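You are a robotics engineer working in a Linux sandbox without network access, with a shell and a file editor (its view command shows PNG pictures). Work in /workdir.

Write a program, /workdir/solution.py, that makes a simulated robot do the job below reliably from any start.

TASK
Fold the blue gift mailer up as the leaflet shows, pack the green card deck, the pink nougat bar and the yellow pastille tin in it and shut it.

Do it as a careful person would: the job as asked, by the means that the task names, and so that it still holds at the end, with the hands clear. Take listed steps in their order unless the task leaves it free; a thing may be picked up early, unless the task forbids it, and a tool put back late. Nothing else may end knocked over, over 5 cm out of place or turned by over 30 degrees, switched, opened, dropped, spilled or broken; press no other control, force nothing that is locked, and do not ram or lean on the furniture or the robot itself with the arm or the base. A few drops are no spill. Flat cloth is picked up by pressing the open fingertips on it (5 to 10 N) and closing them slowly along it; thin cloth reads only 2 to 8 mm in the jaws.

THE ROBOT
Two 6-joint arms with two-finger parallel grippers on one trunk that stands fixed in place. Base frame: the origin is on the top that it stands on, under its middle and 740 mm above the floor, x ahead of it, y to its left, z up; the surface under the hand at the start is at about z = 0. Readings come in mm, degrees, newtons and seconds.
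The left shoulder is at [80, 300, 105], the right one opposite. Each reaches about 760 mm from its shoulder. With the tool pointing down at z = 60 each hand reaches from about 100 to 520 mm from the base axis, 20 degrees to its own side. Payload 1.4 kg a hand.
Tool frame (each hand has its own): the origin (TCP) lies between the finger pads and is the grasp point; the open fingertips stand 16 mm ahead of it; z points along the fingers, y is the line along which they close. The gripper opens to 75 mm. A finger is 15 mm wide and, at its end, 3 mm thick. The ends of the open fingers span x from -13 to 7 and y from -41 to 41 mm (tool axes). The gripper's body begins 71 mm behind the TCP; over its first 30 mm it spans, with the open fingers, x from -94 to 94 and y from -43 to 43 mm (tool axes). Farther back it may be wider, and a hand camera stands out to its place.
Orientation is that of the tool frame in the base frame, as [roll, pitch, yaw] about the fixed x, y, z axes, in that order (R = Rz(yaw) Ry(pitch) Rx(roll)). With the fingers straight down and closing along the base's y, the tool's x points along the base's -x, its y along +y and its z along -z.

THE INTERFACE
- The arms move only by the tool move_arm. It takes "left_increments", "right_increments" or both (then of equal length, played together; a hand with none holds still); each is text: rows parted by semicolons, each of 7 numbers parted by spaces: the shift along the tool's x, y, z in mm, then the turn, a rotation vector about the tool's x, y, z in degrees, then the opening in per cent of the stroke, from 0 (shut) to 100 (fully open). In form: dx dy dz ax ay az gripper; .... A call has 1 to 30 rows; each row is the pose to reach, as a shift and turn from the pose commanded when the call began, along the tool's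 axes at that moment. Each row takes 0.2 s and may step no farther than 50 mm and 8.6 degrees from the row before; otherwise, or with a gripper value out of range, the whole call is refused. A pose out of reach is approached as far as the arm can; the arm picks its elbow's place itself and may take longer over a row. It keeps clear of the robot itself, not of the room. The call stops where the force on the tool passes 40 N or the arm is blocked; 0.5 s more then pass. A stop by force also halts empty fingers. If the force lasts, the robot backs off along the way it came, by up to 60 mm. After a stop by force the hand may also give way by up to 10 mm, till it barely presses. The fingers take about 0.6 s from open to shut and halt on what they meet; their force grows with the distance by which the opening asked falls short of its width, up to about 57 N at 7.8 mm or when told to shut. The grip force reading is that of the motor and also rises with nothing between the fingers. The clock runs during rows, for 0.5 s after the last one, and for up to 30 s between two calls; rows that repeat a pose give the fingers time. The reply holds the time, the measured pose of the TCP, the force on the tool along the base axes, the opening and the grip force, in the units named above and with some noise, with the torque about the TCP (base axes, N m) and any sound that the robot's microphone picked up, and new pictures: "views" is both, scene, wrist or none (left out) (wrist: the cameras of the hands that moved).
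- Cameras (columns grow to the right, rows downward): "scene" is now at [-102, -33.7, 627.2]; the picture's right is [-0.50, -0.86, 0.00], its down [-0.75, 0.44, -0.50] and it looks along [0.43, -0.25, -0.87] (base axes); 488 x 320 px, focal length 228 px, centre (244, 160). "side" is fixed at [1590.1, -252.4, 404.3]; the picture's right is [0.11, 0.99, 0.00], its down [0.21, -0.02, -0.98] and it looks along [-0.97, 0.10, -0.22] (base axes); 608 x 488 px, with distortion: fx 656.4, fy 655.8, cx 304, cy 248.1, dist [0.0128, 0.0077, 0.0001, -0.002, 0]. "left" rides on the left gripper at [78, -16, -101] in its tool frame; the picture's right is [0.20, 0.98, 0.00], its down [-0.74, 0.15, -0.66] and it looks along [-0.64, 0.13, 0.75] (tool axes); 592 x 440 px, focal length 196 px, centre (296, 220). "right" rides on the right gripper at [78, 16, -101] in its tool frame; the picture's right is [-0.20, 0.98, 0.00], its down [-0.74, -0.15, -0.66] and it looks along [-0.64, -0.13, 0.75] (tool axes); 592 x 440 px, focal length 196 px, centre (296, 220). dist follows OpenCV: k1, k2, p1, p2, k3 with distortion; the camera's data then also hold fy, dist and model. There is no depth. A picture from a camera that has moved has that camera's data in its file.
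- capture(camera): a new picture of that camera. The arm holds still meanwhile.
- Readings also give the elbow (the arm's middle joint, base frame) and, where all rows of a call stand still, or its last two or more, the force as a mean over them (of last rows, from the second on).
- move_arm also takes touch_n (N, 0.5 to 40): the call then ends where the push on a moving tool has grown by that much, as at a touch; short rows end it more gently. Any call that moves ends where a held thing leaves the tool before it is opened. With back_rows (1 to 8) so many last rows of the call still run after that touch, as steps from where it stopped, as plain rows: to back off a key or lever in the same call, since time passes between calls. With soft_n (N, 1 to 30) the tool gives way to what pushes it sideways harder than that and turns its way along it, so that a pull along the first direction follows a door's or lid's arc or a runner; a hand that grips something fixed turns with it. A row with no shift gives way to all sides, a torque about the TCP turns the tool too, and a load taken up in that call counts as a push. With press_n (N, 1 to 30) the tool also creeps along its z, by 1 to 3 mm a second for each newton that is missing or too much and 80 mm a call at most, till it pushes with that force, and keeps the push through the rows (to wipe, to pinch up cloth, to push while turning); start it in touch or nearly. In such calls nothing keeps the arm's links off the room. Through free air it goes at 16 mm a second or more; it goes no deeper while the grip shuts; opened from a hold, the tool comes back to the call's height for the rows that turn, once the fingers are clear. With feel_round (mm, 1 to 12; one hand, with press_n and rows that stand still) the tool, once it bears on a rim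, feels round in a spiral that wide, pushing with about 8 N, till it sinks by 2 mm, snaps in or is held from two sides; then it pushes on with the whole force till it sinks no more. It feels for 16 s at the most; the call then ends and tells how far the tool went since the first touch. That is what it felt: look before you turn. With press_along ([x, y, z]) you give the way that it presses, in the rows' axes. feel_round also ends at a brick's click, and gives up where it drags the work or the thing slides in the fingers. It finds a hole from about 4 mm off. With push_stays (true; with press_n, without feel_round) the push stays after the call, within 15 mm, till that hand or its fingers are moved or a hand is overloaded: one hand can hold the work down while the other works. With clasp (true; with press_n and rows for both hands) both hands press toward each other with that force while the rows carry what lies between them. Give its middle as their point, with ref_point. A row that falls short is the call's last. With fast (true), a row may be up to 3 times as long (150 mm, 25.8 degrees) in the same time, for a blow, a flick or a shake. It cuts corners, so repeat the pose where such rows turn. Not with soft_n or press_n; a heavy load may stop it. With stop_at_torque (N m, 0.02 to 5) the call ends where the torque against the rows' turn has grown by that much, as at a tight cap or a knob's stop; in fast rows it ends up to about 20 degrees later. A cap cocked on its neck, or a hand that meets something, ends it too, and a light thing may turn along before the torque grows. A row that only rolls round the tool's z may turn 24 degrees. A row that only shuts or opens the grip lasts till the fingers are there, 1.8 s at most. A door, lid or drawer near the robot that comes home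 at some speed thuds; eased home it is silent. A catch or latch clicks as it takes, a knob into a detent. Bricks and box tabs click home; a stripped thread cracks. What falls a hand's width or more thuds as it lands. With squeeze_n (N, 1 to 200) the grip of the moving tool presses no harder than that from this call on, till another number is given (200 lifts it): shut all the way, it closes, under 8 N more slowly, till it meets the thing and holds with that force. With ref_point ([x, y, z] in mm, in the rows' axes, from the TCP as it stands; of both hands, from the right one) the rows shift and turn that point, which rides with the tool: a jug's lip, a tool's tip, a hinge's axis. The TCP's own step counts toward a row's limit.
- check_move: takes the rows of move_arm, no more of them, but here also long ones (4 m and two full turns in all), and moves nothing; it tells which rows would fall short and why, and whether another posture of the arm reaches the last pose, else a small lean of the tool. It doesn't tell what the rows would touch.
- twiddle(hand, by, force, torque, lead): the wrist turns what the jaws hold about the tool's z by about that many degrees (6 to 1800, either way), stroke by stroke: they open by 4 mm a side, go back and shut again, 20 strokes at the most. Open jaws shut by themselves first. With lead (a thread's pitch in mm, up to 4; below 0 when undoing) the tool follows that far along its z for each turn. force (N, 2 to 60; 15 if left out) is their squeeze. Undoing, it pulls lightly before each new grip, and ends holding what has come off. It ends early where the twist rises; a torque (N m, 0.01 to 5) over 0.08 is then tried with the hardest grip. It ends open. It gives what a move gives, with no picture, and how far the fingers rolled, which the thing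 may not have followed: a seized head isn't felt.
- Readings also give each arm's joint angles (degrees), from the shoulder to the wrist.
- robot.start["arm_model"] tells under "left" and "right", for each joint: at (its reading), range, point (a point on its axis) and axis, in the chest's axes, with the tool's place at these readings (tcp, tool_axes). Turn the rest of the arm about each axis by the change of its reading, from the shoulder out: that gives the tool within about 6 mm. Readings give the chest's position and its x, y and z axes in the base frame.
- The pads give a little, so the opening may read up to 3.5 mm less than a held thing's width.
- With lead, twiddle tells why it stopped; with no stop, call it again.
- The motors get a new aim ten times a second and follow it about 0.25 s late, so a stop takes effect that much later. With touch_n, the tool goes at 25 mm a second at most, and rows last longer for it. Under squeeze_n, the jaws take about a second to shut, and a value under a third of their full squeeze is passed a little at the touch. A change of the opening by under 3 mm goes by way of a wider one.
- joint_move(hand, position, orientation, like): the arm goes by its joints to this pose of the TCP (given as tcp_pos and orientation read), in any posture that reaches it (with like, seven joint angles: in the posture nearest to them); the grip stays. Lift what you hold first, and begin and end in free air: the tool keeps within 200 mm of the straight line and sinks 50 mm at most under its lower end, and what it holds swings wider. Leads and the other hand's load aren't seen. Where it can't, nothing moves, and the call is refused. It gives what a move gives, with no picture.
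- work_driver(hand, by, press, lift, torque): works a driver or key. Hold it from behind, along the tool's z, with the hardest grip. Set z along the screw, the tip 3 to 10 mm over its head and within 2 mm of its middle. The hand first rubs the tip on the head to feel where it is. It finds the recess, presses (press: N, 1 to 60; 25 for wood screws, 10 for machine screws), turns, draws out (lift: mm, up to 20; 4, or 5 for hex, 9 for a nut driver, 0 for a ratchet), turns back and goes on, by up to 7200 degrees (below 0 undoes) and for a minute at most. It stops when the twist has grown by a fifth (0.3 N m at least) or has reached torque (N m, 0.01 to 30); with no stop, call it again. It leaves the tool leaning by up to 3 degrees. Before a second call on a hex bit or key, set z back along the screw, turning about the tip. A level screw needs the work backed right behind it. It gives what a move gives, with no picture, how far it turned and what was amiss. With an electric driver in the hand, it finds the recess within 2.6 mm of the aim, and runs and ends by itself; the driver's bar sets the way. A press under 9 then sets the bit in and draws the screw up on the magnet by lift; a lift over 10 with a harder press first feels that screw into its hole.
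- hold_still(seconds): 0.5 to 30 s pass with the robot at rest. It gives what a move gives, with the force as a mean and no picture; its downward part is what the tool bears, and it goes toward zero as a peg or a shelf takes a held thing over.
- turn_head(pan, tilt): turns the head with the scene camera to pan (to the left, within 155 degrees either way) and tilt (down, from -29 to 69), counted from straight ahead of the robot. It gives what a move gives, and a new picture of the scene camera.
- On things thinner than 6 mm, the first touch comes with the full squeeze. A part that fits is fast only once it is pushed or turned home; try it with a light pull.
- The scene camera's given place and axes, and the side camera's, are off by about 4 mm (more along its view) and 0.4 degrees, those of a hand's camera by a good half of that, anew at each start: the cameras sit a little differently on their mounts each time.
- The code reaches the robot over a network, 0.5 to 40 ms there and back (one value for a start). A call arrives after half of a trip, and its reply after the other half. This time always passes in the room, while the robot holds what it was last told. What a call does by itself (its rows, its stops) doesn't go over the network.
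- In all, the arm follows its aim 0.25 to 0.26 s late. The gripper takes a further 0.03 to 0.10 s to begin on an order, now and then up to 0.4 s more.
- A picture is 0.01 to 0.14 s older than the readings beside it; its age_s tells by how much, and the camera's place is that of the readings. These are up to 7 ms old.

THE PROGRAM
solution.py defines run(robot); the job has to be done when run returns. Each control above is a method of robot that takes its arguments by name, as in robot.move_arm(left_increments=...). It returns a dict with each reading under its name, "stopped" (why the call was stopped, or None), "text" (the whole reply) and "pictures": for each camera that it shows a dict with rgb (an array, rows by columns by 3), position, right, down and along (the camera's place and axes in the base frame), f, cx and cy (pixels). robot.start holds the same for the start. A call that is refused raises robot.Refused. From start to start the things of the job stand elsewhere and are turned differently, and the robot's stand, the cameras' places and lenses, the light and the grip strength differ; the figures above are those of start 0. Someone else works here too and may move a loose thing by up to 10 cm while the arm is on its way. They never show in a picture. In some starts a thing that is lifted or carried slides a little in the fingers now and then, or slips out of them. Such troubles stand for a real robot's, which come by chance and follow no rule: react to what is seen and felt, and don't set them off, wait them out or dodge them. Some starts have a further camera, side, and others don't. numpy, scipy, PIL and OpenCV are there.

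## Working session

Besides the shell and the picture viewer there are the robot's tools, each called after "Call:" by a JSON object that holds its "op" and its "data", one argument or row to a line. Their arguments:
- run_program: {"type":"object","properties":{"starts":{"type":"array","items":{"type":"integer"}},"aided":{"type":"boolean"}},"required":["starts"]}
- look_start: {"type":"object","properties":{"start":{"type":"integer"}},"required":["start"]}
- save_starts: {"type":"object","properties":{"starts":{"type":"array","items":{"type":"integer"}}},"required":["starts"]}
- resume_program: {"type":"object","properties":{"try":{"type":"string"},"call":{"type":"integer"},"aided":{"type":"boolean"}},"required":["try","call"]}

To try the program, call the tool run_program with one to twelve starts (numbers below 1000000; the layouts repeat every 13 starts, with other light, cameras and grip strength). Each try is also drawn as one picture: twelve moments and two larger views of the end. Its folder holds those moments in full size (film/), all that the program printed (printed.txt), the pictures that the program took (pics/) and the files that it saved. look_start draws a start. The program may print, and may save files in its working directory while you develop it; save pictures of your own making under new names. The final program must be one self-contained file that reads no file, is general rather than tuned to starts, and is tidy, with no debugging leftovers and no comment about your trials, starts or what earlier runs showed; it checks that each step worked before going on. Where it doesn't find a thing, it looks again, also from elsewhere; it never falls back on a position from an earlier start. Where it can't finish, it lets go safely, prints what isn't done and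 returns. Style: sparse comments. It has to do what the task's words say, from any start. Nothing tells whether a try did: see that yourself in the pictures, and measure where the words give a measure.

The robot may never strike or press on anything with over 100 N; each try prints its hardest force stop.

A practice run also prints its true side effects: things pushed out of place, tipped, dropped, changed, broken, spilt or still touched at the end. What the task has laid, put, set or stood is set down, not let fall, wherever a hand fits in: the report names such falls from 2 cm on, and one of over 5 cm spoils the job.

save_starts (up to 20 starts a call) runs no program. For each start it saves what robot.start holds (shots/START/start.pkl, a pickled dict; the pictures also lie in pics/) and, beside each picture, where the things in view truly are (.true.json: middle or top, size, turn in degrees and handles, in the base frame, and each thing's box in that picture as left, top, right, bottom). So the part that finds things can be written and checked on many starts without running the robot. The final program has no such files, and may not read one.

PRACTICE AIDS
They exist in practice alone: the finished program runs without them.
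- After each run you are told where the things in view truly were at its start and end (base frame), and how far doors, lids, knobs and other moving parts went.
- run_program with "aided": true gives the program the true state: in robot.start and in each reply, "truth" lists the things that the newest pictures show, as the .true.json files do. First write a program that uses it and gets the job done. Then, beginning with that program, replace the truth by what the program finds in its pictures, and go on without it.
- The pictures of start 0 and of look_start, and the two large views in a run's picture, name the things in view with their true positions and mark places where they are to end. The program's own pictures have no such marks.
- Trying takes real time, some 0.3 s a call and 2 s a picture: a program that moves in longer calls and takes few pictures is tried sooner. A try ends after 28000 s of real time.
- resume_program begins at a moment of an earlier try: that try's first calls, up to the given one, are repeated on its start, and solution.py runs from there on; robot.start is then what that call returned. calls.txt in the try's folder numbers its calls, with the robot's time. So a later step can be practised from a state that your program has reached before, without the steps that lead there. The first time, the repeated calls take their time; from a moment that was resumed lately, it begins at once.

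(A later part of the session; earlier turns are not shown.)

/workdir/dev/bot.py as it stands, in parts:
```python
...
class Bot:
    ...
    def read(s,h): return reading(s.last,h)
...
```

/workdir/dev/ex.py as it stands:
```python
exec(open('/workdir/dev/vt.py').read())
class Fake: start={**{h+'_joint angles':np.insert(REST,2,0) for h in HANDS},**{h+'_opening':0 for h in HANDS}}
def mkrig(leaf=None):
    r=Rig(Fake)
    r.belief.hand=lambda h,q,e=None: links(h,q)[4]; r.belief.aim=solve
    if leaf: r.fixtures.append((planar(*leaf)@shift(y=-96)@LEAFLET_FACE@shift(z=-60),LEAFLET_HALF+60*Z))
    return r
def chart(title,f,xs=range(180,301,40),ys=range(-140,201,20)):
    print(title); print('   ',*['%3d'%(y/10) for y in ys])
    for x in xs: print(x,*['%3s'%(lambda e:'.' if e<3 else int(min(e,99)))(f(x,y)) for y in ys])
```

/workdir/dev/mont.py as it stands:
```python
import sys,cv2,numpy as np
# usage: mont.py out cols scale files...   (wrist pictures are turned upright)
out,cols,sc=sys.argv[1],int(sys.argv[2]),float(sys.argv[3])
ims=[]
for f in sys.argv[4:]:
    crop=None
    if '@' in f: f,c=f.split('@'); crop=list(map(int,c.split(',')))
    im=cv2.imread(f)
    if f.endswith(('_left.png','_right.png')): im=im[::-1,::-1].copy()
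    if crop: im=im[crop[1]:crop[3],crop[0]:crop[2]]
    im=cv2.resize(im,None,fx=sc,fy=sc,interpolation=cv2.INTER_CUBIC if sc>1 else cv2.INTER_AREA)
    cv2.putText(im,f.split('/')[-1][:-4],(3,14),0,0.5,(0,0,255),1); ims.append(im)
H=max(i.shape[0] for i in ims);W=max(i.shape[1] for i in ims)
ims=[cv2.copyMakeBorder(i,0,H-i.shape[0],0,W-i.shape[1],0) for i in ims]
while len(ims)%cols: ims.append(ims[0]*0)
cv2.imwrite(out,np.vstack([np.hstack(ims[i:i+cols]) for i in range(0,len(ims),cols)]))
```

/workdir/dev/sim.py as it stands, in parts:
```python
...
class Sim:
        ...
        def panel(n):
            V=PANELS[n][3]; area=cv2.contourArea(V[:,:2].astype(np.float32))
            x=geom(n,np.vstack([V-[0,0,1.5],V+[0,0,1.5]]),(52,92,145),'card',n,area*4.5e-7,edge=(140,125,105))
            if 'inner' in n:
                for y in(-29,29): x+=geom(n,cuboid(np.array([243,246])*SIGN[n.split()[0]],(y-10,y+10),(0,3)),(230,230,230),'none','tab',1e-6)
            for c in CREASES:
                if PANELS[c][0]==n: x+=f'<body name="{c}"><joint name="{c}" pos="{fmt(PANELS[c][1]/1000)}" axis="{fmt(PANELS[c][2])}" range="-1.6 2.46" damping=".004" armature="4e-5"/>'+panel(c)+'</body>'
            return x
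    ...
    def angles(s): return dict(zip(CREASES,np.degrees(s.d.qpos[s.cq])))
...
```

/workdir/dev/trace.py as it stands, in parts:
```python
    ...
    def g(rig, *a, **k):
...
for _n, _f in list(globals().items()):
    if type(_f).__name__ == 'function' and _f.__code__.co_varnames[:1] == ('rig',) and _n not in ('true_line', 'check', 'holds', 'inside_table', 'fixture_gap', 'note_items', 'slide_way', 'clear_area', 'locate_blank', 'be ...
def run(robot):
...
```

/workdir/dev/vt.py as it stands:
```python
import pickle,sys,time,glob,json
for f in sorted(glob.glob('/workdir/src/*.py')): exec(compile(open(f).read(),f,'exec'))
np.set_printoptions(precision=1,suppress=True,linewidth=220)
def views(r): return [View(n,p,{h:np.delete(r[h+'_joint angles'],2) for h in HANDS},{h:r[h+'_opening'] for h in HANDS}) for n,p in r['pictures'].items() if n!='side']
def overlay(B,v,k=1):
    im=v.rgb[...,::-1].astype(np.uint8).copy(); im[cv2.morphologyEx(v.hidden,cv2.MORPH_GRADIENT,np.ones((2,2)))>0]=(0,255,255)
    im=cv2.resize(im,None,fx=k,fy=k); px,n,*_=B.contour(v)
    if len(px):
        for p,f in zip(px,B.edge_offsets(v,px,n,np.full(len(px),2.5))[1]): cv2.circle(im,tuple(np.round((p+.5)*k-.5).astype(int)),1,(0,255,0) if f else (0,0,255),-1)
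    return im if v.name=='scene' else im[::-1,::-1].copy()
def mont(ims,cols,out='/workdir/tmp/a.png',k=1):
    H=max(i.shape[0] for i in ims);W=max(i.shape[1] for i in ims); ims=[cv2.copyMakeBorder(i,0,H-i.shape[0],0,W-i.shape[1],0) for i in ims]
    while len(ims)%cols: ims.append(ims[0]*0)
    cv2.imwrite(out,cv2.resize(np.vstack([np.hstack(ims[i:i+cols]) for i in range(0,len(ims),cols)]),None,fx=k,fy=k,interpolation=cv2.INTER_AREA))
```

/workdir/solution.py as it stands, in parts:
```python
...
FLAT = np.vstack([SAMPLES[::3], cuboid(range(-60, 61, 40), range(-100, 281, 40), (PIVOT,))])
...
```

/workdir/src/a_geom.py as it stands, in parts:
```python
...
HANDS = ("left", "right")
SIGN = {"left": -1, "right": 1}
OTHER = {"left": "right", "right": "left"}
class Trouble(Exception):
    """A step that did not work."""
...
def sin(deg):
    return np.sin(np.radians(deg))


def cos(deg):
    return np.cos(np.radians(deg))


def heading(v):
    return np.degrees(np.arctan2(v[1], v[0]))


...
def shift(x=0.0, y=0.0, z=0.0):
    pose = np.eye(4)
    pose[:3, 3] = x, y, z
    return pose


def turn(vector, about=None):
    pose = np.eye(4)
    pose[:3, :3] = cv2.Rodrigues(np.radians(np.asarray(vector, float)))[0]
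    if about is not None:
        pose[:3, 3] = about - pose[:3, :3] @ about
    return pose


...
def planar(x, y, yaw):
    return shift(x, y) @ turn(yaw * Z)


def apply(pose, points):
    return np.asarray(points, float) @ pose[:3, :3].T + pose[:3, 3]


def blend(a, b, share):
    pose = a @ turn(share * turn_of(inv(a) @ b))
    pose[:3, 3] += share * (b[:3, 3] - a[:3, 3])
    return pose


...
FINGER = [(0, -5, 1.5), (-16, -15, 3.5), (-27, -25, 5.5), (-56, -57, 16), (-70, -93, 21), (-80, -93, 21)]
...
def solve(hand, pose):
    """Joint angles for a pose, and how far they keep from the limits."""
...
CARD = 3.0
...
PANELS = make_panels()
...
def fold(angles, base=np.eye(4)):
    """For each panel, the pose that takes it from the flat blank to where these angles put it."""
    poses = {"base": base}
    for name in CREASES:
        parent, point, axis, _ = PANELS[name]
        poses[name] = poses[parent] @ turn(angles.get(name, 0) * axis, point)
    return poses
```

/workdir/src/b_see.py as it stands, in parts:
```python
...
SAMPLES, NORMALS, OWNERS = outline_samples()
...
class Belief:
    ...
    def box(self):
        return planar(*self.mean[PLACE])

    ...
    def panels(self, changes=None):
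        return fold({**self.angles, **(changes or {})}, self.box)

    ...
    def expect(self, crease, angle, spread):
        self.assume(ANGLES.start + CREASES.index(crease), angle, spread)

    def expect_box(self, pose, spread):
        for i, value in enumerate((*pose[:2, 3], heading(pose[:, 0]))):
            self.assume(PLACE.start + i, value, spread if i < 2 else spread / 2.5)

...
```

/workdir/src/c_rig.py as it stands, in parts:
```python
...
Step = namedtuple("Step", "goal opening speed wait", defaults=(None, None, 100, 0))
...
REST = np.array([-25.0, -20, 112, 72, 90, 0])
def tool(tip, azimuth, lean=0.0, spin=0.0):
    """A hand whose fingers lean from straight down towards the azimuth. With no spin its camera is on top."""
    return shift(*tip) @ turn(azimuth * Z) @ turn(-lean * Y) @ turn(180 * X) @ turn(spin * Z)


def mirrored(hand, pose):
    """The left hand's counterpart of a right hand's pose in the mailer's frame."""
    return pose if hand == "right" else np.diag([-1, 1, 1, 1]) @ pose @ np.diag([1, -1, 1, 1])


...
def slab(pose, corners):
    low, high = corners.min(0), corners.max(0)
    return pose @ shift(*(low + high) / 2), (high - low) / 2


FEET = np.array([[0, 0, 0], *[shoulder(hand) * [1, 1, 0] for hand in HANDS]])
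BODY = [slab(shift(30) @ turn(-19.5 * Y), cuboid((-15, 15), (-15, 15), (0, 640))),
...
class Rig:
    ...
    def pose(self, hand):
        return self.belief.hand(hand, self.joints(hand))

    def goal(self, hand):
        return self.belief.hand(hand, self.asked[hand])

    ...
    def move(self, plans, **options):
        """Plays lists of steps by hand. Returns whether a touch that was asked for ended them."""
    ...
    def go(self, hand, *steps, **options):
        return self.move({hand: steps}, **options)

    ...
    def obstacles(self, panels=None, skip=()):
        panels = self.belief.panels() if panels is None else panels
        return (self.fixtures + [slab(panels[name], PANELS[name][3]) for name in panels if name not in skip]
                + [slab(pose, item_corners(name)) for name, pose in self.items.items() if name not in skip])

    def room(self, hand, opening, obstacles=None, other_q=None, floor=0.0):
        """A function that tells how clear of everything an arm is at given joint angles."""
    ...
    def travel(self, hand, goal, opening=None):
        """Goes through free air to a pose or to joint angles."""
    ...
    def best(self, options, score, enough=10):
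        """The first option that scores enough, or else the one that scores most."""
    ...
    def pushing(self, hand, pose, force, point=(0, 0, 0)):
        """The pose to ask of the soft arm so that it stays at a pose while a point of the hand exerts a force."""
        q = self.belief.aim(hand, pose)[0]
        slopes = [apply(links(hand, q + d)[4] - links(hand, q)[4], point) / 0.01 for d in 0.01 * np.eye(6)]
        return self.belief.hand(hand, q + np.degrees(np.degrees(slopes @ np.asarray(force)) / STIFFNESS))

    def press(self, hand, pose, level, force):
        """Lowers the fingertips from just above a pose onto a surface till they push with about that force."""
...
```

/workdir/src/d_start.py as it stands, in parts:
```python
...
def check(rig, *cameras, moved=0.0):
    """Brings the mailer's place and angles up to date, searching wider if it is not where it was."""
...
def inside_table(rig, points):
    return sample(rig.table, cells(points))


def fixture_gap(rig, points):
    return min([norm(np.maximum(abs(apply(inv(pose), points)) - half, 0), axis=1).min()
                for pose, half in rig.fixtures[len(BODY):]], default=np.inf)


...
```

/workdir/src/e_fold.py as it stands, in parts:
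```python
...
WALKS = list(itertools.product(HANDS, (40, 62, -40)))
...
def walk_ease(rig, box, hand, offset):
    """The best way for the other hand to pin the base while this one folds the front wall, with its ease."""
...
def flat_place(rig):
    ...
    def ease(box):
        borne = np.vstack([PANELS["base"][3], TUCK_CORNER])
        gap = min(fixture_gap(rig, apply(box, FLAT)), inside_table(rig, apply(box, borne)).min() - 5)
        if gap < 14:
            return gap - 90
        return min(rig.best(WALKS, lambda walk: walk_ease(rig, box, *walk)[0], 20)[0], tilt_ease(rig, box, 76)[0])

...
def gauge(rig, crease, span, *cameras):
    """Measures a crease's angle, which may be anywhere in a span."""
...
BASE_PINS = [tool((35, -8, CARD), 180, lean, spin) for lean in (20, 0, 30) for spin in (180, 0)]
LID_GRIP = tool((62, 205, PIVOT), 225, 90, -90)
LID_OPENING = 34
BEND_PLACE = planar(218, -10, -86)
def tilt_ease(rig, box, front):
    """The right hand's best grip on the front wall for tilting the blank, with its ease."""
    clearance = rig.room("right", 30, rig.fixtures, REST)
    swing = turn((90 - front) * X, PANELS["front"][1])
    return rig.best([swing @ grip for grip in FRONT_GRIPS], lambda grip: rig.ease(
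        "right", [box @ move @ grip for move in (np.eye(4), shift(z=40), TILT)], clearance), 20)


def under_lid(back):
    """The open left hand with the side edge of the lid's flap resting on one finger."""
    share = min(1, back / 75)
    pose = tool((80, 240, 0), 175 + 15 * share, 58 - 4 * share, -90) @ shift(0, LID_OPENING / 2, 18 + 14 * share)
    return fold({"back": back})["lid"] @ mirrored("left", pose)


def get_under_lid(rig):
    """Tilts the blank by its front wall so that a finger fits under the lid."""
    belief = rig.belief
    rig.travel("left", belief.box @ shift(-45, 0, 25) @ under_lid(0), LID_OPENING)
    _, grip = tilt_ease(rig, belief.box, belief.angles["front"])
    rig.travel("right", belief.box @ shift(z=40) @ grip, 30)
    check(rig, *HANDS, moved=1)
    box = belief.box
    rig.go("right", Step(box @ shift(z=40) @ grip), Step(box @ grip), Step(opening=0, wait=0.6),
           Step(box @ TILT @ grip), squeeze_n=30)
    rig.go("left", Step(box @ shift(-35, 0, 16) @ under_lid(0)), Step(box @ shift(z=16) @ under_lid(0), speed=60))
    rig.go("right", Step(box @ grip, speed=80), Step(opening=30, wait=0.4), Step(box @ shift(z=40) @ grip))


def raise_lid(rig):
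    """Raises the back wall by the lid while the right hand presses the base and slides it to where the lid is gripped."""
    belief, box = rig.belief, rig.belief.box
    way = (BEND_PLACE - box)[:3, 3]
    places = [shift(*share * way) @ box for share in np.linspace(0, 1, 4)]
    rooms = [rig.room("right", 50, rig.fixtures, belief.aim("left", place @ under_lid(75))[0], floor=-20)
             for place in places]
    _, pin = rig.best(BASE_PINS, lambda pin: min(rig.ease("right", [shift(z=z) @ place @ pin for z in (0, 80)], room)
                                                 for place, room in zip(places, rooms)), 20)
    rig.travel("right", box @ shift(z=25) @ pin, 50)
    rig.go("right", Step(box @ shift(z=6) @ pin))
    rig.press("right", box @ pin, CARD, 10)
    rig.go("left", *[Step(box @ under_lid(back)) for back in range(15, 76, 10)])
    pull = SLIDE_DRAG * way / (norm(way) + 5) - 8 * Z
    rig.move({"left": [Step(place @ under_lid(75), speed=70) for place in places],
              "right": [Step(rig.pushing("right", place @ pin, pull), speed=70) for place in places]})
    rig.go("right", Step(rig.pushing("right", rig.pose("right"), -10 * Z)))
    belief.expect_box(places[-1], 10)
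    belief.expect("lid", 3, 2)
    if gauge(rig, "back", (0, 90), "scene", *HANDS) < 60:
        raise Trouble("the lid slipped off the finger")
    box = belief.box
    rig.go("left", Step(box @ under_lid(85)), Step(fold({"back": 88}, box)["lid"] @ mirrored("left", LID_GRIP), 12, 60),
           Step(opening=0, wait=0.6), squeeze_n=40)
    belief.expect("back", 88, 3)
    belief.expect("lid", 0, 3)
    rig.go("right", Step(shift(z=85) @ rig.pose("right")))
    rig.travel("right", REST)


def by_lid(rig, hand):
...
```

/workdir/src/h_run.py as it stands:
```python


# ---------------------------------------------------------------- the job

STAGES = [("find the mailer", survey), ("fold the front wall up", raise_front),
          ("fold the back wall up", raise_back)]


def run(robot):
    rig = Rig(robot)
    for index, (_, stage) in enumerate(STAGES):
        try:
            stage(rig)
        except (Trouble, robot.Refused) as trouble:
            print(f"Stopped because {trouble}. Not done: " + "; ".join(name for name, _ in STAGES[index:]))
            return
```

```bash
cd /workdir && ls shots/11/pics; rm -f tmp/a.png; python dev/mont.py tmp/a.png 2 1.0 $(ls runs/013_start11/ov_*_s.jpg | head -1) $(ls runs/013_start11/film/* | tail -1)
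```

```text
000_left.json
000_left.png
000_left.true.json
000_right.json
000_right.png
000_right.true.json
000_scene.json
000_scene.png
000_scene.true.json
000_side.json
000_side.png
000_side.true.json
```

View /workdir/tmp/a.png

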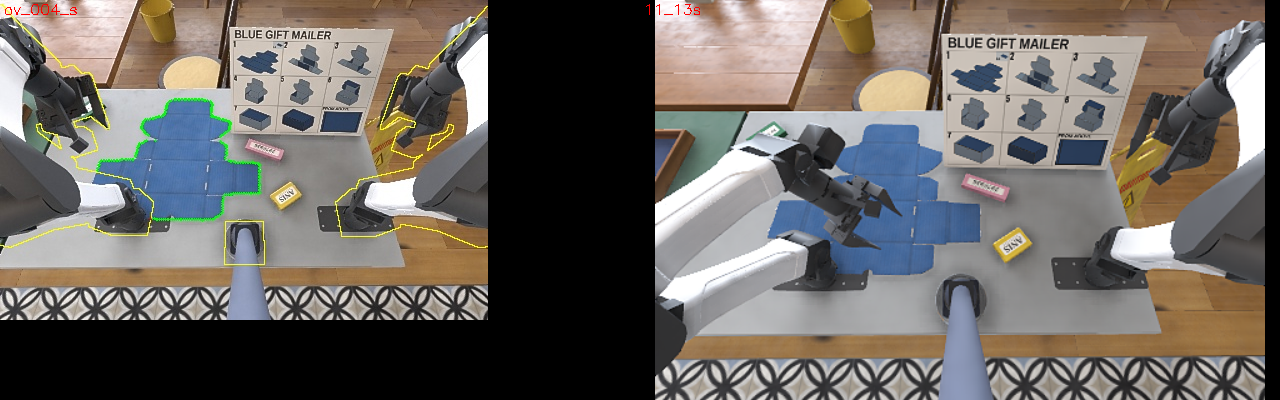

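```bash
cd /workdir && python - <<'EOF'
s=open('src/e_fold.py').read()
s=s.replace('''        gap = min(fixture_gap(rig, apply(box, FLAT)), inside_table(rig, apply(box, borne)).min() - 5)
''','''        gap = min(fixture_gap(rig, apply(box, FLAT)), inside_table(rig, apply(box, borne)).min() - 5,
                  norm(apply(box, FLAT) - FEET[:, None], axis=2).min() - 40)
''')
s=s[:s.index('    box = belief.box\n    rig.go("left", Step(box @ under_lid(85))')]+'''    box = belief.box
    rig.go("left", Step(box @ under_lid(85)), Step(fold({"back": 88}, box)["lid"] @ mirrored("left", LID_GRIP), 12, 60),
           Step(opening=0, wait=0.6), squeeze_n=40)
    hold, pin = by_lid(rig, "left"), inv(box) @ rig.pose("right")
    places = [blend(box, BEND_PLACE, share) for share in (0, 0.5, 1)]
    rig.move({"left": [hold(place, 88) for place in places] + [hold(BEND_PLACE, 88, 7)],
              "right": [Step(rig.pushing("right", place @ pin, -3 * Z), speed=60) for place in places]
              + [Step(), Step(shift(z=85) @ BEND_PLACE @ pin)]})
    held_at(rig, BEND_PLACE, 88)
    rig.travel("right", REST)
    return hold


def by_lid(rig, hand):
    """A function that gives the step by which the hand on the lid sets the mailer's pose and its back wall's angle."""
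    grip = mirrored(hand, LID_GRIP).copy()
    grip[0, 3] = (inv(rig.belief.box) @ rig.pose(hand))[0, 3]

    def step(box, back, push=0, speed=80):
        return Step(rig.pushing(hand, fold({"back": back}, box)["lid"] @ grip, -push * Z), speed=speed)
    return step


def held_at(rig, box, back):
    rig.belief.expect_box(box, 6)
    rig.belief.expect("back", back, 5)
    rig.belief.expect("lid", 0, 5)


def raise_back(rig):
    get_under_lid(rig)
    hold = raise_lid(rig)
    rig.go("left", *[hold(BEND_PLACE, back, 7) for back in (100, 110, 120, 130, 139)], Step(wait=4),
           *[hold(BEND_PLACE, back, 3) for back in (125, 110, 100, 90)], hold(BEND_PLACE, 80))
    held_at(rig, BEND_PLACE, 80)
    check(rig, "scene", "left")
'''
open('src/e_fold.py','w').write(s)
s=open('src/h_run.py').read()
s=s.replace('raise_back)]','raise_back), ("roll the right wall", lambda rig: build_side(rig, "right")),\n          ("roll the left wall", lambda rig: build_side(rig, "left"))]')
open('src/h_run.py','w').write(s)
s=open('dev/trace.py').read()
s=s.replace("'set_aside')","'set_aside', 'by_lid', 'held_at')")
open('dev/trace.py','w').write(s)
EOF
cat > tmp/q.py <<'EOF'
exec(open('/workdir/dev/ex.py').read())
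r=mkrig((400,-220,-90))
def on_ear(wall,tilt,angle,az,lean,spin=0):
    s=1 if wall=='back' else -1; n=f'right {wall} ear'
    return tool(apply(fold({wall:tilt,n:angle})[n],(126,s*96,-3)),az,lean,spin)
def on_chain(a,lean,fwd=0):
    p=apply(fold({'right outer':a})['right inner'],(232,-15,-2))
    return shift(*p)@turn(fwd*X)@tool((0,0,0),180,lean,-90)
def rolled(x,z,lean,fwd): return shift(x,-15,z)@turn(fwd*X)@tool((0,0,0),180,lean,-90)
cl=r.room('right',10,r.fixtures,REST,floor=-10)
def ch(t,P): chart(t,lambda x,y:r.ease('right',[planar(x,y,-90)@p for p in P],cl),xs=(205,230),ys=range(0,141,20))
for lean in(15,30): ch(f'front ear {lean}',[on_ear('front',75,a,180,lean) for a in(-20,45,90,140)])
for lean in(35,45): ch(f'back ear {lean}',[on_ear('back',80,a,az,lean) for a,az in((-20,180),(45,175),(90,165),(140,150))])
for lean in(40,50): ch(f'chain {lean}',[shift(25)@on_chain(2,lean),on_chain(30,lean),on_chain(60,lean-10,10)])
ch('roll',[rolled(110,130,20,22),rolled(70,70,20,22),rolled(90,30,0,22)])
chart('holder',lambda x,y:r.ease('left',[planar(x,y,-90)@m@fold({'back':a})['lid']@mirrored('left',LID_GRIP) for a,m in((75,turn(-6*Y,-93*X)),(90,np.eye(4)))]),xs=(205,230),ys=range(0,141,20))
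EOF
python tmp/q.py;  for s in 3 11; do ./rs $s $((s==3?2:1)) 2 & done; wait; for s in 3 11; do grep '< flat' tmp/s$s/out.txt; tail -n 9 tmp/s$s/out.txt | cut -c1-170; done
```

```text
front ear 15
      0   2   4   6   8  10  12  14
205   .   .   .   .   .   .   .   .
230   .   .   .   .   .   .   .   .
front ear 30
      0   2   4   6   8  10  12  14
205   .   .   .   .   .   .   .   .
230   .   .   .   .   .   .   .   .
back ear 35
      0   2   4   6   8  10  12  14
205   .   .   .   .   .   .   .   .
230   .   .   .   .   .   .   .   .
back ear 45
      0   2   4   6   8  10  12  14
205   .   .   .   .   .   .   .   .
230   .   .   .   .   .   .   .   .
chain 40
      0   2   4   6   8  10  12  14
205   .   .   .   .   .   .   8   8
230   .   .   .   .   .   8   8   8
chain 50
      0   2   4   6   8  10  12  14
205   .   .   .   .   .   .   .   6
230   .   .   .   .   .   5   6   6
roll
      0   2   4   6   8  10  12  14
205  39  39  32  27  18  18  27  39
230  39  39  39  39  39  39  39  39
holder
      0   2   4   6   8  10  12  14
205  45  35  25  15   5   .   .   .
230  39  30  21  11   .   .   .   .
failed
 < gauge 72.5
   hits {'Lfin-lid': 32, 'Rfin-base': 32, 'Lfin-tuck': 37}
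< raise_lid <function by_lid.<locals>.step
  hits {'Lfin-lid': 10, 'Lfin-tuck': 14, 'Rfin-base': 23, 'Lfin-left wing': 15, 'Lheel-tuck': 11}
fit 95 sl 0.84 box [197.7 -10.3 -86.8] t3 l[-2.6 -4.5  1.1] F 73/72 B 66/53 L 10/25
== done 2 call 95 t187 cpu10
ALL DONE
end t186.8 {'Lfin-lid': 30, 'Lfin-tuck': 14, 'Lheel-tuck': 9, 'Lfin-left wing': 17} box [197.7 -10.3 -86.8] t3 l[-2.6 -4.5  1.1] F 73/72 B 66/53 L 10/25
items ([443.0, 368.5, 8.1], 59.7, 0) ([229.0, -412.0, 8.0], 85.0, 0) ([37.3, -471.1, 8.0], -0.4, 0)
< flat_place [200.   0.   0. -75.]
 fit 55 lr 0.99 box [216.3 164.6 -80.4] t0 r[-1.5  1.1  0. ]
 fit 64 slr 0.05 box [210.   14.5 -76.3] t0 l[-129.5    2.9   -0. ] r[-126.    11.6    0.2]
 fit 64 s 0.98 box [181.1 138.5 -74.8] t0 l[ 1.3  1.6 -0. ] r[-0.1  1.6  0.2]
 fit 64 slr 0.93 box [181.2 138.5 -74.7] t0 l[1.5 1.5 0. ] r[-0.2  1.4  0.2]
 fit 68 lr 0.99 box [181.1 138.5 -74.7] t0 l[ 0.4  1.7 -0.1] r[-1.   1.2  0. ]
 !! 73 {'stopped': 'stopped in row 27 (left hand): force'}
FAILED ['run:65', 'raise_front:103', 'slide:284', 'move:143'] Trouble('a move ended early: stopped in row 27 (left hand): force')
end t129.5 {'Lfin-left wing': 49, 'Rfin-right inner': 45, 'leaflet-right back ear': 27, 'Rfin-table': 27, 'Lfin-lid': 68, 'leaflet-right wing': 42} box [181.2 138.5 -74.7
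items ([435.0, 529.0, 8.0], 139.0, 0) ([20.0, -131.5, 8.1], -30.4, 0) ([240.9, -311.5, 8.0], -0.0, 0)
```

```bash
cd /workdir && cat > tmp/q.py <<'EOF'
exec(open('/workdir/dev/ex.py').read())
r=mkrig((400,-220,-90))
EDGES=np.array([(x,s*np.interp(-z,[-f[0] for f in FINGER],[f[2] for f in FINGER]),z) for z in range(0,-57,-2) for s in(1,-1) for x in(5,np.interp(-z,[-f[0] for f in FINGER],[f[1] for f in FINGER]))])
def against(name,panel,spot,att):
    pose=shift(*apply(panel,(*spot,0)))@att; L=apply(inv(panel)@pose,EDGES); o=PANELS[name][3]
    d=L[((L>o.min(0))&(L<o.max(0)))[:,:2].all(1),2].max()
    return shift(*-d*panel[:3,2])@pose,d
OPT=[(az,lean,spin) for lean in(0,15,30,45,60) for az in (range(0,360,20) if lean else[0]) for spin in range(0,360,20)]
def search(box,state,crease,name,spot,angs,hand='right',lift=np.eye(4),n=4):
    hq=solve('left',fold(state,box)['lid']@mirrored('left',LID_GRIP))[0]
    PP=[fold({**state,crease:a},box@(lift if a<20 else np.eye(4))) for a in angs]; rooms=[r.room(hand,0,r.obstacles(P,[name]),hq) for P in PP]; out=[]
    for o in OPT:
        att=turn(heading(box[:,0])*Z)@tool((0,0,0),*o); e=99
        for P,room in zip(PP,rooms):
            p,d=against(name,P[name],spot,att); e=min(e,2*(22-d),r.ease(hand,[p],room))
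            if e<0: break
        out.append((round(e),o))
    out.sort(reverse=True); print(name,spot,box[:2,3],sum(e>8 for e,_ in out),out[:n])
for y in(0,30,60):
    b=planar(215,y,-88); S={'front':75,'back':82}
    search(b,S,'right back ear','right back ear',(126,104),(-15,45,90,138))
    search(b,{**S,'right back ear':72},'right front ear','right front ear',(126,-104),(-15,45,90,138))
    for sp in((236,30),(236,-30),(150,-46)): search(b,{**S,'right back ear':90,'right front ear':90},'right outer','right inner' if sp[0]>170 else 'right outer',sp,(0,30,60,90),lift=turn(-9*Y,-93*X))
EOF
python tmp/q.py; rm -f tmp/a.png; ./film 3 168 186 12 "(700,-100,120)" "(0,0,90)" 600
```

```text
right back ear (126, 104) [215.   0.] 0 [(0, (20, 45, 140)), (0, (20, 45, 80)), (-1, (260, 30, 220)), (-1, (260, 30, 0))]
right front ear (126, -104) [215.   0.] 65 [(20, (100, 30, 180)), (20, (80, 30, 180)), (19, (160, 15, 120)), (19, (100, 30, 200))]
right inner (236, 30) [215.   0.] 13 [(21, (180, 45, 0)), (19, (160, 45, 300)), (18, (160, 45, 320)), (16, (160, 60, 300))]
right inner (236, -30) [215.   0.] 5 [(21, (180, 45, 340)), (13, (200, 45, 340)), (11, (180, 45, 0)), (10, (200, 45, 0))]
right outer (150, -46) [215.   0.] 0 [(1, (80, 45, 320)), (0, (80, 45, 340)), (0, (60, 45, 300)), (0, (60, 45, 40))]
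right back ear (126, 104) [215.  30.] 0 [(0, (240, 45, 60)), (0, (240, 45, 40)), (0, (140, 30, 320)), (0, (40, 60, 100))]
right front ear (126, -104) [215.  30.] 86 [(21, (160, 15, 140)), (20, (100, 30, 180)), (19, (160, 15, 120)), (19, (140, 15, 120))]
right inner (236, 30) [215.  30.] 13 [(19, (160, 45, 300)), (18, (160, 60, 220)), (18, (160, 45, 320)), (16, (160, 60, 300))]
right inner (236, -30) [215.  30.] 8 [(21, (180, 45, 340)), (21, (180, 45, 320)), (19, (200, 45, 0)), (18, (200, 45, 340))]
right outer (150, -46) [215.  30.] 0 [(2, (100, 45, 340)), (1, (120, 45, 80)), (1, (120, 45, 60)), (1, (100, 45, 100))]
right back ear (126, 104) [215.  60.] 0 [(0, (340, 15, 260)), (0, (240, 30, 180)), (-1, (260, 30, 40)), (-1, (240, 45, 20))]
right front ear (126, -104) [215.  60.] 90 [(21, (180, 45, 180)), (21, (160, 15, 140)), (20, (160, 30, 180)), (20, (160, 30, 160))]
right inner (236, 30) [215.  60.] 18 [(19, (160, 45, 300)), (19, (140, 45, 240)), (18, (160, 60, 220)), (16, (160, 60, 300))]
right inner (236, -30) [215.  60.] 10 [(22, (180, 45, 300)), (21, (180, 45, 320)), (19, (200, 45, 0)), (18, (200, 45, 340))]
right outer (150, -46) [215.  60.] 0 [(4, (120, 45, 120)), (2, (120, 60, 120)), (2, (120, 45, 20)), (2, (100, 45, 340))]
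```

View /workdir/tmp/a.png

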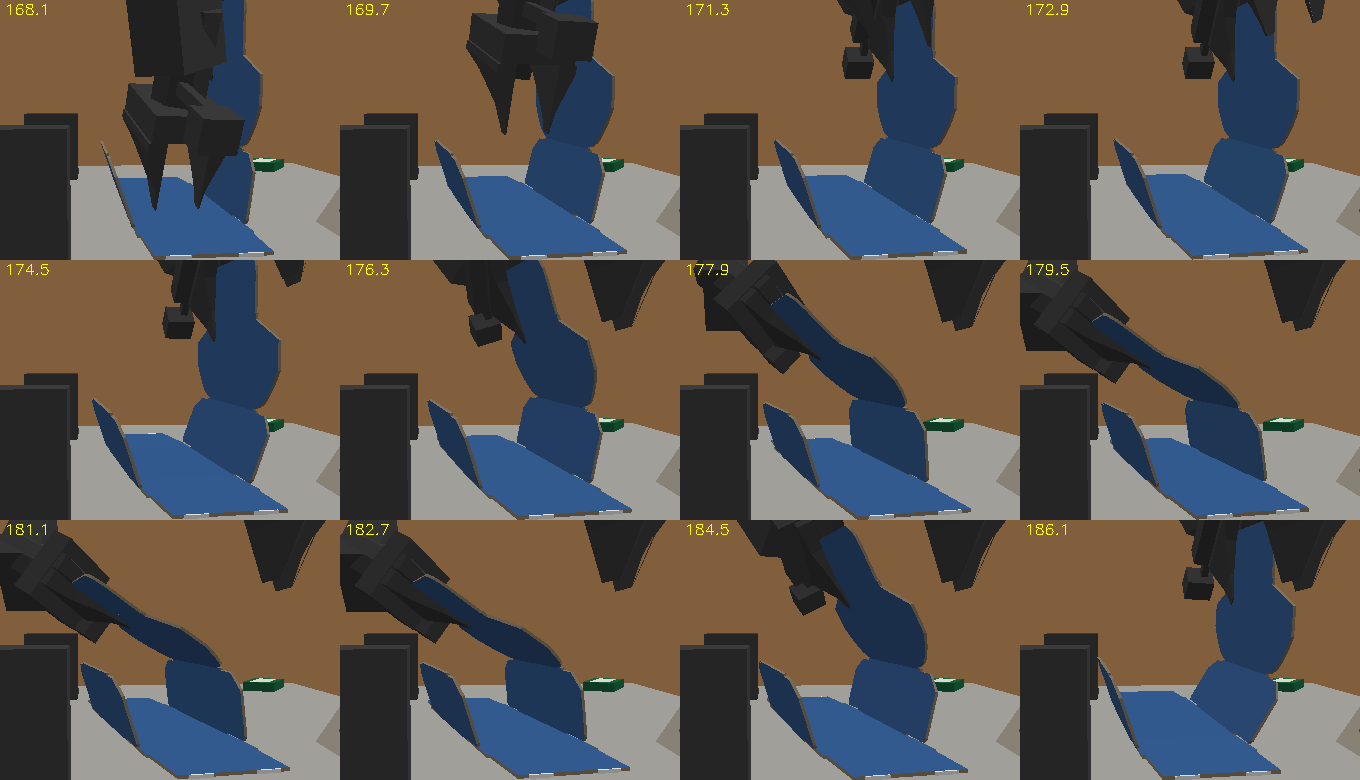

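```bash
cd /workdir && python - <<'EOF'
s=open('tmp/q.py').read(); s=s[:s.index('for y in(0,30')]; open('dev/srch.py','w').write(s); exec(s)
b=planar(215,40,-88)
for back in(55,70,85):
    S={'front':75,'back':back}
    for angs in((-12,20),(45,90),(110,138),(-12,45,90,138)):
        print(back,angs,end=' '); search(b,S,'right back ear','right back ear',(128,96),angs,n=5)
EOF
```

```text
55 (-12, 20) right back ear (128, 96) [215.  40.] 0 [(0, (240, 45, 20)), (0, (220, 60, 260)), (-1, (280, 15, 100)), (-1, (260, 30, 240)), (-2, (260, 30, 0))]
55 (45, 90) right back ear (128, 96) [215.  40.] 83 [(28, (140, 45, 280)), (27, (160, 60, 220)), (26, (160, 45, 200)), (26, (140, 45, 260)), (24, (160, 45, 220))]
55 (110, 138) right back ear (128, 96) [215.  40.] 249 [(29, (100, 45, 100)), (28, (140, 15, 180)), (28, (140, 15, 160)), (28, (120, 30, 140)), (28, (120, 30, 120))]
55 (-12, 45, 90, 138) right back ear (128, 96) [215.  40.] 0 [(0, (240, 45, 20)), (0, (220, 60, 260)), (-1, (280, 15, 100)), (-1, (260, 30, 240)), (-2, (260, 30, 0))]
70 (-12, 20) right back ear (128, 96) [215.  40.] 0 [(0, (0, 30, 160)), (0, (0, 30, 140)), (-1, (260, 30, 220)), (-1, (260, 30, 0)), (-2, (260, 30, 240))]
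70 (45, 90) right back ear (128, 96) [215.  40.] 60 [(23, (160, 45, 320)), (23, (140, 45, 280)), (22, (160, 45, 100)), (22, (120, 45, 260)), (21, (160, 60, 200))]
70 (110, 138) right back ear (128, 96) [215.  40.] 140 [(28, (100, 30, 120)), (28, (100, 30, 100)), (27, (140, 30, 160)), (27, (140, 30, 140)), (27, (120, 45, 260))]
70 (-12, 45, 90, 138) right back ear (128, 96) [215.  40.] 0 [(0, (0, 30, 160)), (0, (0, 30, 140)), (-1, (260, 30, 220)), (-1, (260, 30, 0)), (-2, (260, 30, 240))]
85 (-12, 20) right back ear (128, 96) [215.  40.] 0 [(0, (260, 30, 240)), (0, (180, 45, 220)), (0, (0, 30, 340)), (-1, (260, 30, 200)), (-1, (240, 30, 240))]
85 (45, 90) right back ear (128, 96) [215.  40.] 33 [(21, (160, 45, 320)), (20, (160, 45, 120)), (19, (160, 45, 140)), (19, (120, 45, 260)), (18, (140, 60, 200))]
85 (110, 138) right back ear (128, 96) [215.  40.] 53 [(26, (120, 30, 100)), (25, (140, 45, 140)), (25, (140, 30, 120)), (25, (120, 30, 120)), (24, (160, 45, 120))]
85 (-12, 45, 90, 138) right back ear (128, 96) [215.  40.] 0 [(0, (260, 30, 240)), (0, (180, 45, 220)), (0, (0, 30, 340)), (-1, (260, 30, 200)), (-1, (240, 30, 240))]
```

```bash
cd /workdir && python - <<'EOF'
s=open('src/c_rig.py').read()
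s=s.replace('''FEET = np''','''def strips(name):
    """Slabs that together cover a panel; a wing's slanted edge takes several."""
    edge = SAMPLES[OWNERS == list(PANELS).index(name)]
    bounds = np.linspace(edge[:, 0].min(), edge[:, 0].max(), 6 if "wing" in name else 2)
    return [slab(np.eye(4), edge[(edge[:, 0] > a - 2) & (edge[:, 0] < b + 2)]) for a, b in zip(bounds, bounds[1:])]


STRIPS = [(name, *strip) for name in PANELS for strip in strips(name)]
FEET = np''')
s=s.replace("[slab(panels[name], PANELS[name][3]) for name in panels if name not in skip]","[(panels[name] @ pose, half) for name, pose, half in STRIPS if name not in skip]")
open('src/c_rig.py','w').write(s)
exec(open('dev/srch.py').read())
for y in(0,40):
  for back in(65,80):
    b=planar(215,y,-88); S={'front':75,'back':back}
    for angs in((-12,20),(-12,45,90,138)):
        print(back,angs,end=' '); search(b,S,'right back ear','right back ear',(128,98),angs,n=5)
EOF
```

```text
65 (-12, 20) right back ear (128, 98) [215.   0.] 0 [(0, (340, 30, 300)), (0, (260, 30, 260)), (0, (240, 45, 60)), (0, (200, 30, 40)), (-1, (340, 30, 320))]
65 (-12, 45, 90, 138) right back ear (128, 98) [215.   0.] 0 [(0, (340, 30, 300)), (0, (260, 30, 260)), (0, (240, 45, 60)), (0, (200, 30, 40)), (-1, (340, 30, 320))]
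80 (-12, 20) right back ear (128, 98) [215.   0.] 0 [(5, (180, 45, 20)), (5, (160, 60, 220)), (0, (220, 30, 60)), (-1, (260, 30, 320)), (-1, (260, 30, 300))]
80 (-12, 45, 90, 138) right back ear (128, 98) [215.   0.] 0 [(0, (220, 30, 60)), (-1, (260, 30, 320)), (-1, (260, 30, 300)), (-1, (260, 30, 280)), (-1, (240, 45, 80))]
65 (-12, 20) right back ear (128, 98) [215.  40.] 0 [(0, (260, 30, 20)), (0, (0, 30, 140)), (-1, (240, 45, 20)), (-1, (220, 60, 260)), (-1, (220, 60, 240))]
65 (-12, 45, 90, 138) right back ear (128, 98) [215.  40.] 0 [(0, (260, 30, 20)), (0, (0, 30, 140)), (-1, (240, 45, 20)), (-1, (220, 60, 260)), (-1, (220, 60, 240))]
80 (-12, 20) right back ear (128, 98) [215.  40.] 0 [(5, (160, 60, 220)), (0, (200, 45, 40)), (0, (0, 30, 320)), (-1, (260, 30, 220)), (-1, (260, 30, 200))]
80 (-12, 45, 90, 138) right back ear (128, 98) [215.  40.] 0 [(0, (200, 45, 40)), (0, (0, 30, 320)), (-1, (260, 30, 220)), (-1, (260, 30, 200)), (-1, (260, 30, 0))]
```

```bash
cd /workdir && cat >> dev/srch.py <<'EOF'
def tune(boxes,state,crease,name,spot,angs,x0,hand='right',lift=np.eye(4),iters=260,vary=1,grip=None):
    C=[]
    for box in boxes:
        hq=solve('left',fold(state,box)['lid']@mirrored('left',LID_GRIP))[0] if grip is None else solve('left',box@grip)[0]
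        for a in angs:
            P=fold({**state,crease:a},box@(lift if a<20 else np.eye(4))); C.append((box,P[name],r.room(hand,0,r.obstacles(P,[name]),hq),(a-angs[0])/(angs[-1]-angs[0])))
    def f(x,show=False):
        E=[]
        for box,P,room,s in C:
            p,d=against(name,P,spot,turn(heading(box[:,0])*Z)@tool((0,0,0),*(x[:3]+vary*s*x[3:]))); q,m=solve(hand,p); E.append((2*(24-d),2*m,room(q)))
        if show: print(name,state,x.round(),*['%d/%d/%d'%e for e in E])
        return -np.log(np.exp(-np.array(E)/3).sum())*3
    x=np.r_[x0,0,0,0.]; b=f(x); g=np.random.default_rng(0)
    for i in range(iters):
        y=x+g.normal(0,1,6)*[10,6,15,12,8,20]*(1.2-i/iters); v=f(y)
        if v>b: x,b=y,v
    f(x,True)
EOF
python - <<'EOF'
exec(open('dev/srch.py').read())
B=[planar(215,40,-88)]
for back in(75,90,105):
  for x0 in((160,60,220),(150,68,260),(170,45,340)):
    tune(B,{'front':75,'back':back},'right back ear','right back ear',(128,96),(-12,25,60,100,138),x0)
EOF
```

```text
right back ear {'front': 75, 'back': 75} [159.  63. 211. -10.  -5. -41.] 17/46/7 39/33/12 43/29/15 42/32/16 44/39/14
right back ear {'front': 75, 'back': 75} [160.  63. 212. -11.  -7. -49.] 17/48/7 40/36/12 42/32/17 42/35/20 44/44/21
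right back ear {'front': 75, 'back': 75} [162.  41. 349. -17. -17. -44.] 0/-5/-8 29/3/24 37/1/31 38/0/29 42/6/2
right back ear {'front': 75, 'back': 90} [152.  68. 223. -78. -24. -91.] 11/28/15 28/15/10 37/37/16 25/83/12 30/64/13
right back ear {'front': 75, 'back': 90} [160.  62. 218. -10.  -6.  87.] 19/46/16 37/33/16 39/22/21 42/14/18 45/12/11
right back ear {'front': 75, 'back': 90} [162.  38. 342. -47.  11. -90.] 13/9/7 33/21/18 37/23/26 39/28/12 45/42/12
right back ear {'front': 75, 'back': 105} [154.  59. 263. -48.  -1. -77.] 22/37/6 35/15/19 38/10/5 45/28/3 40/57/4
right back ear {'front': 75, 'back': 105} [153.  57. 239. -12.  -5.  57.] 21/42/14 37/24/19 38/13/19 41/9/12 43/7/1
right back ear {'front': 75, 'back': 105} [157.  49. 329.  46.  -4. -14.] 26/16/13 40/40/15 40/51/11 43/72/-5 23/85/-8
```

```bash
cd /workdir && python - <<'EOF'
s=open('src/e_fold.py').read()
s=s.replace('''    rig.move({"left": [hold(place, 88) for place in places] + [hold(BEND_PLACE, 88, 7)],''','''    rig.move({"left": [hold(place, back) for place, back in zip(places, (88, 84, 78))] + [hold(BEND_PLACE, 62)],''')
s=s.replace('''    held_at(rig, BEND_PLACE, 88)
    rig.travel("right", REST)
    return hold
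''','''    held_at(rig, BEND_PLACE, 62)
''')
s=s[:s.index('def raise_back')]+'''def raise_back(rig):
    get_under_lid(rig)
    raise_lid(rig)
    rig.travel("right", shift(z=25) @ rig.belief.box @ SIDE_PIN, 0)
    check(rig, "scene", *HANDS)
    box, hold = rig.belief.box, by_lid(rig, "left")
    rig.go("right", Step(shift(z=6) @ box @ SIDE_PIN))
    rig.press("right", box @ SIDE_PIN, CARD, 15)
    rig.go("left", *[hold(box, back) for back in (70, 80, 90, 100, 110, 120, 130, 139)], Step(wait=4),
           *[hold(box, back) for back in (125, 110, 95, 82)])
    rig.go("right", Step(shift(z=30) @ box @ SIDE_PIN))
    held_at(rig, box, 82)
    check(rig, "scene", *HANDS)
'''
s=s.replace("LID_GRIP = ","SIDE_PIN = tool((215, 30, CARD), 90, 0, 0)\nLID_GRIP = ")
open('src/e_fold.py','w').write(s)
EOF
cat > src/f_sides.py <<'EOF'


# ---------------------------------------------------------------- ears and side walls

STATION = {"right": planar(220, 35, -88), "left": planar(220, -35, -92)}
# A right hand's azimuth, lean and spin at the start and at the end of folding each ear.
EAR_ATTITUDES = {"back": ((160, 63, 212), (149, 56, 165)), "front": ((160, 25, 150), (160, 25, 150))}
FINGER_EDGES = np.array([(x, side * thick, z) for a, b in zip(FINGER, FINGER[1:4])
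                         for z, low, thick in np.linspace(a, b, 9) for x in (low, 5) for side in (1, -1)])


def against(flap, angles, spot, attitude):
    """The shut right hand touching the outer face of a flap with its tip at a spot of the flat blank."""
    panel, outline = fold(angles)[flap], PANELS[flap][3]
    pose = shift(*apply(panel, (*spot, 0))) @ attitude
    points = apply(inv(panel) @ pose, FINGER_EDGES)
    depth = points[((points > outline.min(0)) & (points < outline.max(0)))[:, :2].all(1), 2].max()
    return shift(*-depth * panel[:3, 2]) @ pose


def fold_ear(rig, hand, wall):
    belief, ear, own = rig.belief, f"right {wall} ear", f"{hand} {wall} ear"
    first, last = np.array(EAR_ATTITUDES[wall])

    def pose(angle):
        attitude = tool((0, 0, 0), *first + (last - first) * max(0, angle) / 140)
        spot = (126, 97 if wall == "back" else -97)
        return belief.box @ mirrored(hand, against(ear, {**belief.angles, ear: angle}, spot, attitude))

    for most in (142, 148, 152):
        start = belief.angles[own] - 16
        rig.travel(hand, pose(start) @ shift(z=-30), 0)
        check(rig, hand, moved=1)
        rig.go(hand, *[Step(pose(angle), speed=70) for angle in np.linspace(start, most, 9)], Step(wait=2),
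               *[Step(pose(angle)) for angle in (120, 95, 70, 55)], Step(pose(55) @ shift(z=-35)))
        if gauge(rig, own, (0, 100), hand, "scene") > 64:
            return
    raise Trouble(f"the {own} does not stay in")


def under_side(angle):
    """The shut right hand under the far end of the side wall's three panels."""
    share = np.clip(angle / 70, 0, 1)
    attitude = blend(tool((0, 0, 0), 160, 45, 300), turn(22 * X) @ tool((0, 0, 0), 180, 25, -90), share)
    return against("right inner", {"right outer": angle}, (235 - 8 * share, 30 - 45 * share), attitude)


def rolling(angle):
    """Pose and opening with which the right hand has turned the inner wall over the top by this angle."""
    lean, radius = np.interp(angle, (110, 165), (25, 0)), np.interp(angle, (0, 180), (58, 50))
    x, z = 90 - radius * sin(angle) + 5 * cos(angle), 75 + radius * cos(angle) + 5 * sin(angle)
    opening = (96 - x) / cos(lean)
    return shift(x, -15, z) @ turn(22 * X) @ tool((0, 0, 0), 180, lean, -90) @ shift(y=-opening / 2), opening


def raise_side(rig, hand):
    belief, holder, box = rig.belief, OTHER[hand], rig.belief.box
    hold, roll = by_lid(rig, holder), turn(-8 * Y, -93 * X)
    low = mirrored(hand, roll @ under_side(0))
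    rig.travel(hand, box @ shift(30 * SIGN[hand], 0, -12) @ low, 0)
    rig.go(holder, hold(box @ turn(-8 * SIGN[hand] * Y, -93 * SIGN[hand] * X), 80))
    rig.move({holder: [Step(), Step(), hold(box, 75)],
              hand: [Step(box @ shift(z=-12) @ low), Step(box @ low),
                     *[Step(box @ mirrored(hand, under_side(angle)), speed=80) for angle in range(20, 91, 10)]]})
    belief.expect("back", 75, 4)
    for wall in EAR_ATTITUDES:
        belief.expect(f"{hand} {wall} ear", 90, 3)
    if gauge(rig, f"{hand} outer", (0, 100), "scene", *HANDS) < 75:
        raise Trouble(f"the {hand} wall did not come up")
    rig.go(holder, by_lid(rig, holder)(belief.box, 89, 3))
    belief.expect("back", 89, 3)


def roll_side(rig, hand):
    belief, box = rig.belief, rig.belief.box
    course = [rolling(angle) for angle in range(0, 181, 15)]
    rig.go(hand, *[Step(box @ mirrored(hand, pose), opening, 60) for pose, opening in course], Step(opening=0, wait=1),
           squeeze_n=20)
    rig.go(hand, Step(opening=30), Step(rig.goal(hand) @ shift(z=-75)))
    for crease in ("outer", "top", "inner"):
        belief.expect(f"{hand} {crease}", 90, 2)
    belief.expect("front", 86, 4)
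    check(rig, "scene", *HANDS, moved=3)


def take_lid(rig, hand):
    def grip():
        return rig.belief.panels()["lid"] @ mirrored(hand, LID_GRIP)

    rig.travel(hand, grip() @ shift(z=-75), 30)
    check(rig, hand, moved=1)
    rig.go(hand, Step(grip() @ shift(z=-70)), Step(grip()), Step(opening=0, wait=0.6), squeeze_n=40)


def leave_lid(rig, hand):
    rig.go(hand, Step(opening=30, wait=0.4), Step(rig.goal(hand) @ shift(z=-80)))


def fold_ears(rig, hand):
    holder = OTHER[hand]
    rig.go("left", by_lid(rig, "left")(STATION[hand], 82 if hand == "right" else 89))
    rig.belief.expect_box(STATION[hand], 4)
    if holder == "right":
        take_lid(rig, "right")
        leave_lid(rig, "left")
    for wall in EAR_ATTITUDES:
        fold_ear(rig, hand, wall)


def build_side(rig, hand):
    raise_side(rig, hand)
    roll_side(rig, hand)
EOF
python - <<'EOF'
s=open('/workdir/src/h_run.py').read()
s=s[:s.index('STAGES =')]+'''STAGES = [("find the mailer", survey),
          ("fold the front wall up", raise_front),
          ("fold the back wall up", raise_back),
          ("fold the right ears in", lambda rig: fold_ears(rig, "right")),
          ("roll the right wall", lambda rig: build_side(rig, "right")),
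          ("fold the left ears in", lambda rig: fold_ears(rig, "left")),
          ("roll the left wall", lambda rig: build_side(rig, "left"))]


'''+s[s.index('def run'):]
open('/workdir/src/h_run.py','w').write(s)
s=open('/workdir/src/e_fold.py').read()
s=s.replace('''        if gap < 14:
            return gap - 90
        return min(rig.best(WALKS, lambda walk: walk_ease(rig, box, *walk)[0], 20)[0], tilt_ease(rig, box, 76)[0])''','''        if gap < 5:
            return -np.inf
        walk = rig.best(WALKS, lambda walk: walk_ease(rig, box, *walk)[0], 20)[0]
        return min(gap + 4, walk, tilt_ease(rig, box, 76)[0])''')
open('/workdir/src/e_fold.py','w').write(s)
EOF
./rs 3 2 & ./rs 11 1; wait; grep -A70 '== 2' tmp/s3/out.txt | grep -v '^ *[<>] gauge' | cut -c1-190;  grep '< flat' tmp/s11/out.txt; tail -n 4 tmp/s11/out.txt | cut -c1-170
```

```text
failed
failed
== 2 fold the back wall up
> get_under_lid call 71 t134
 fit 75 lr 1.00 box [ 226.4  116.4 -103.7] t0 l[-0.5  1.   0.3] r[-1.7 -1.9 -0.4] F 73/72
  hits {'Rfin-front': 8, 'Lfin-lid': 2}
> raise_lid call 78 t148
  fit 88 slr 0.99 box [ 222.    -1.6 -115.4] t0 l[-0.  -0.7  2. ] r[-2.4 -1.1 -0.5] F 73/72 B 73/72 L 4/4
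   hits {'Lfin-lid': 32, 'Rfin-base': 32, 'Lfin-tuck': 37}
  hits {'Lfin-lid': 10, 'Lfin-tuck': 14, 'Rfin-base': 23, 'Lfin-left wing': 15, 'Lheel-tuck': 9}
FAILED ['run:65', 'raise_back:201', 'travel:223'] Trouble('the right hand cannot reach its place')
end t170.5 {} box [218. -10. -86.] t1 l[ 0.9 -5.9  1.1] r[-1.6 -8.4 -0.5] F 73/72 B 62/57 L 0/5
items ([443.0, 368.5, 8.1], 59.7, 0) ([229.0, -412.0, 8.0], 85.0, 0) ([37.3, -471.1, 8.0], -0.4, 0)
< flat_place [220.   0.   0. -90.]
 !! 77 {'stopped': 'stopped in row 28 (left hand): force'}
FAILED ['run:65', 'raise_front:104', 'slide:284', 'move:151'] Trouble('a move ended early: stopped in row 28 (left hand): force')
end t135.3 {'Lfin-left back ear': 41, 'Rfin-right inner': 32, 'leaflet-right wing': 32, 'Rfin-table': 44, 'Lfin-back': 87, 'leaflet-right back ear': 28, 'Lfin-left outer'
items ([435.0, 529.0, 8.0], 139.0, 0) ([20.0, -131.5, 8.1], -30.4, 0) ([240.9, -311.5, 8.0], -0.0, 0)
```

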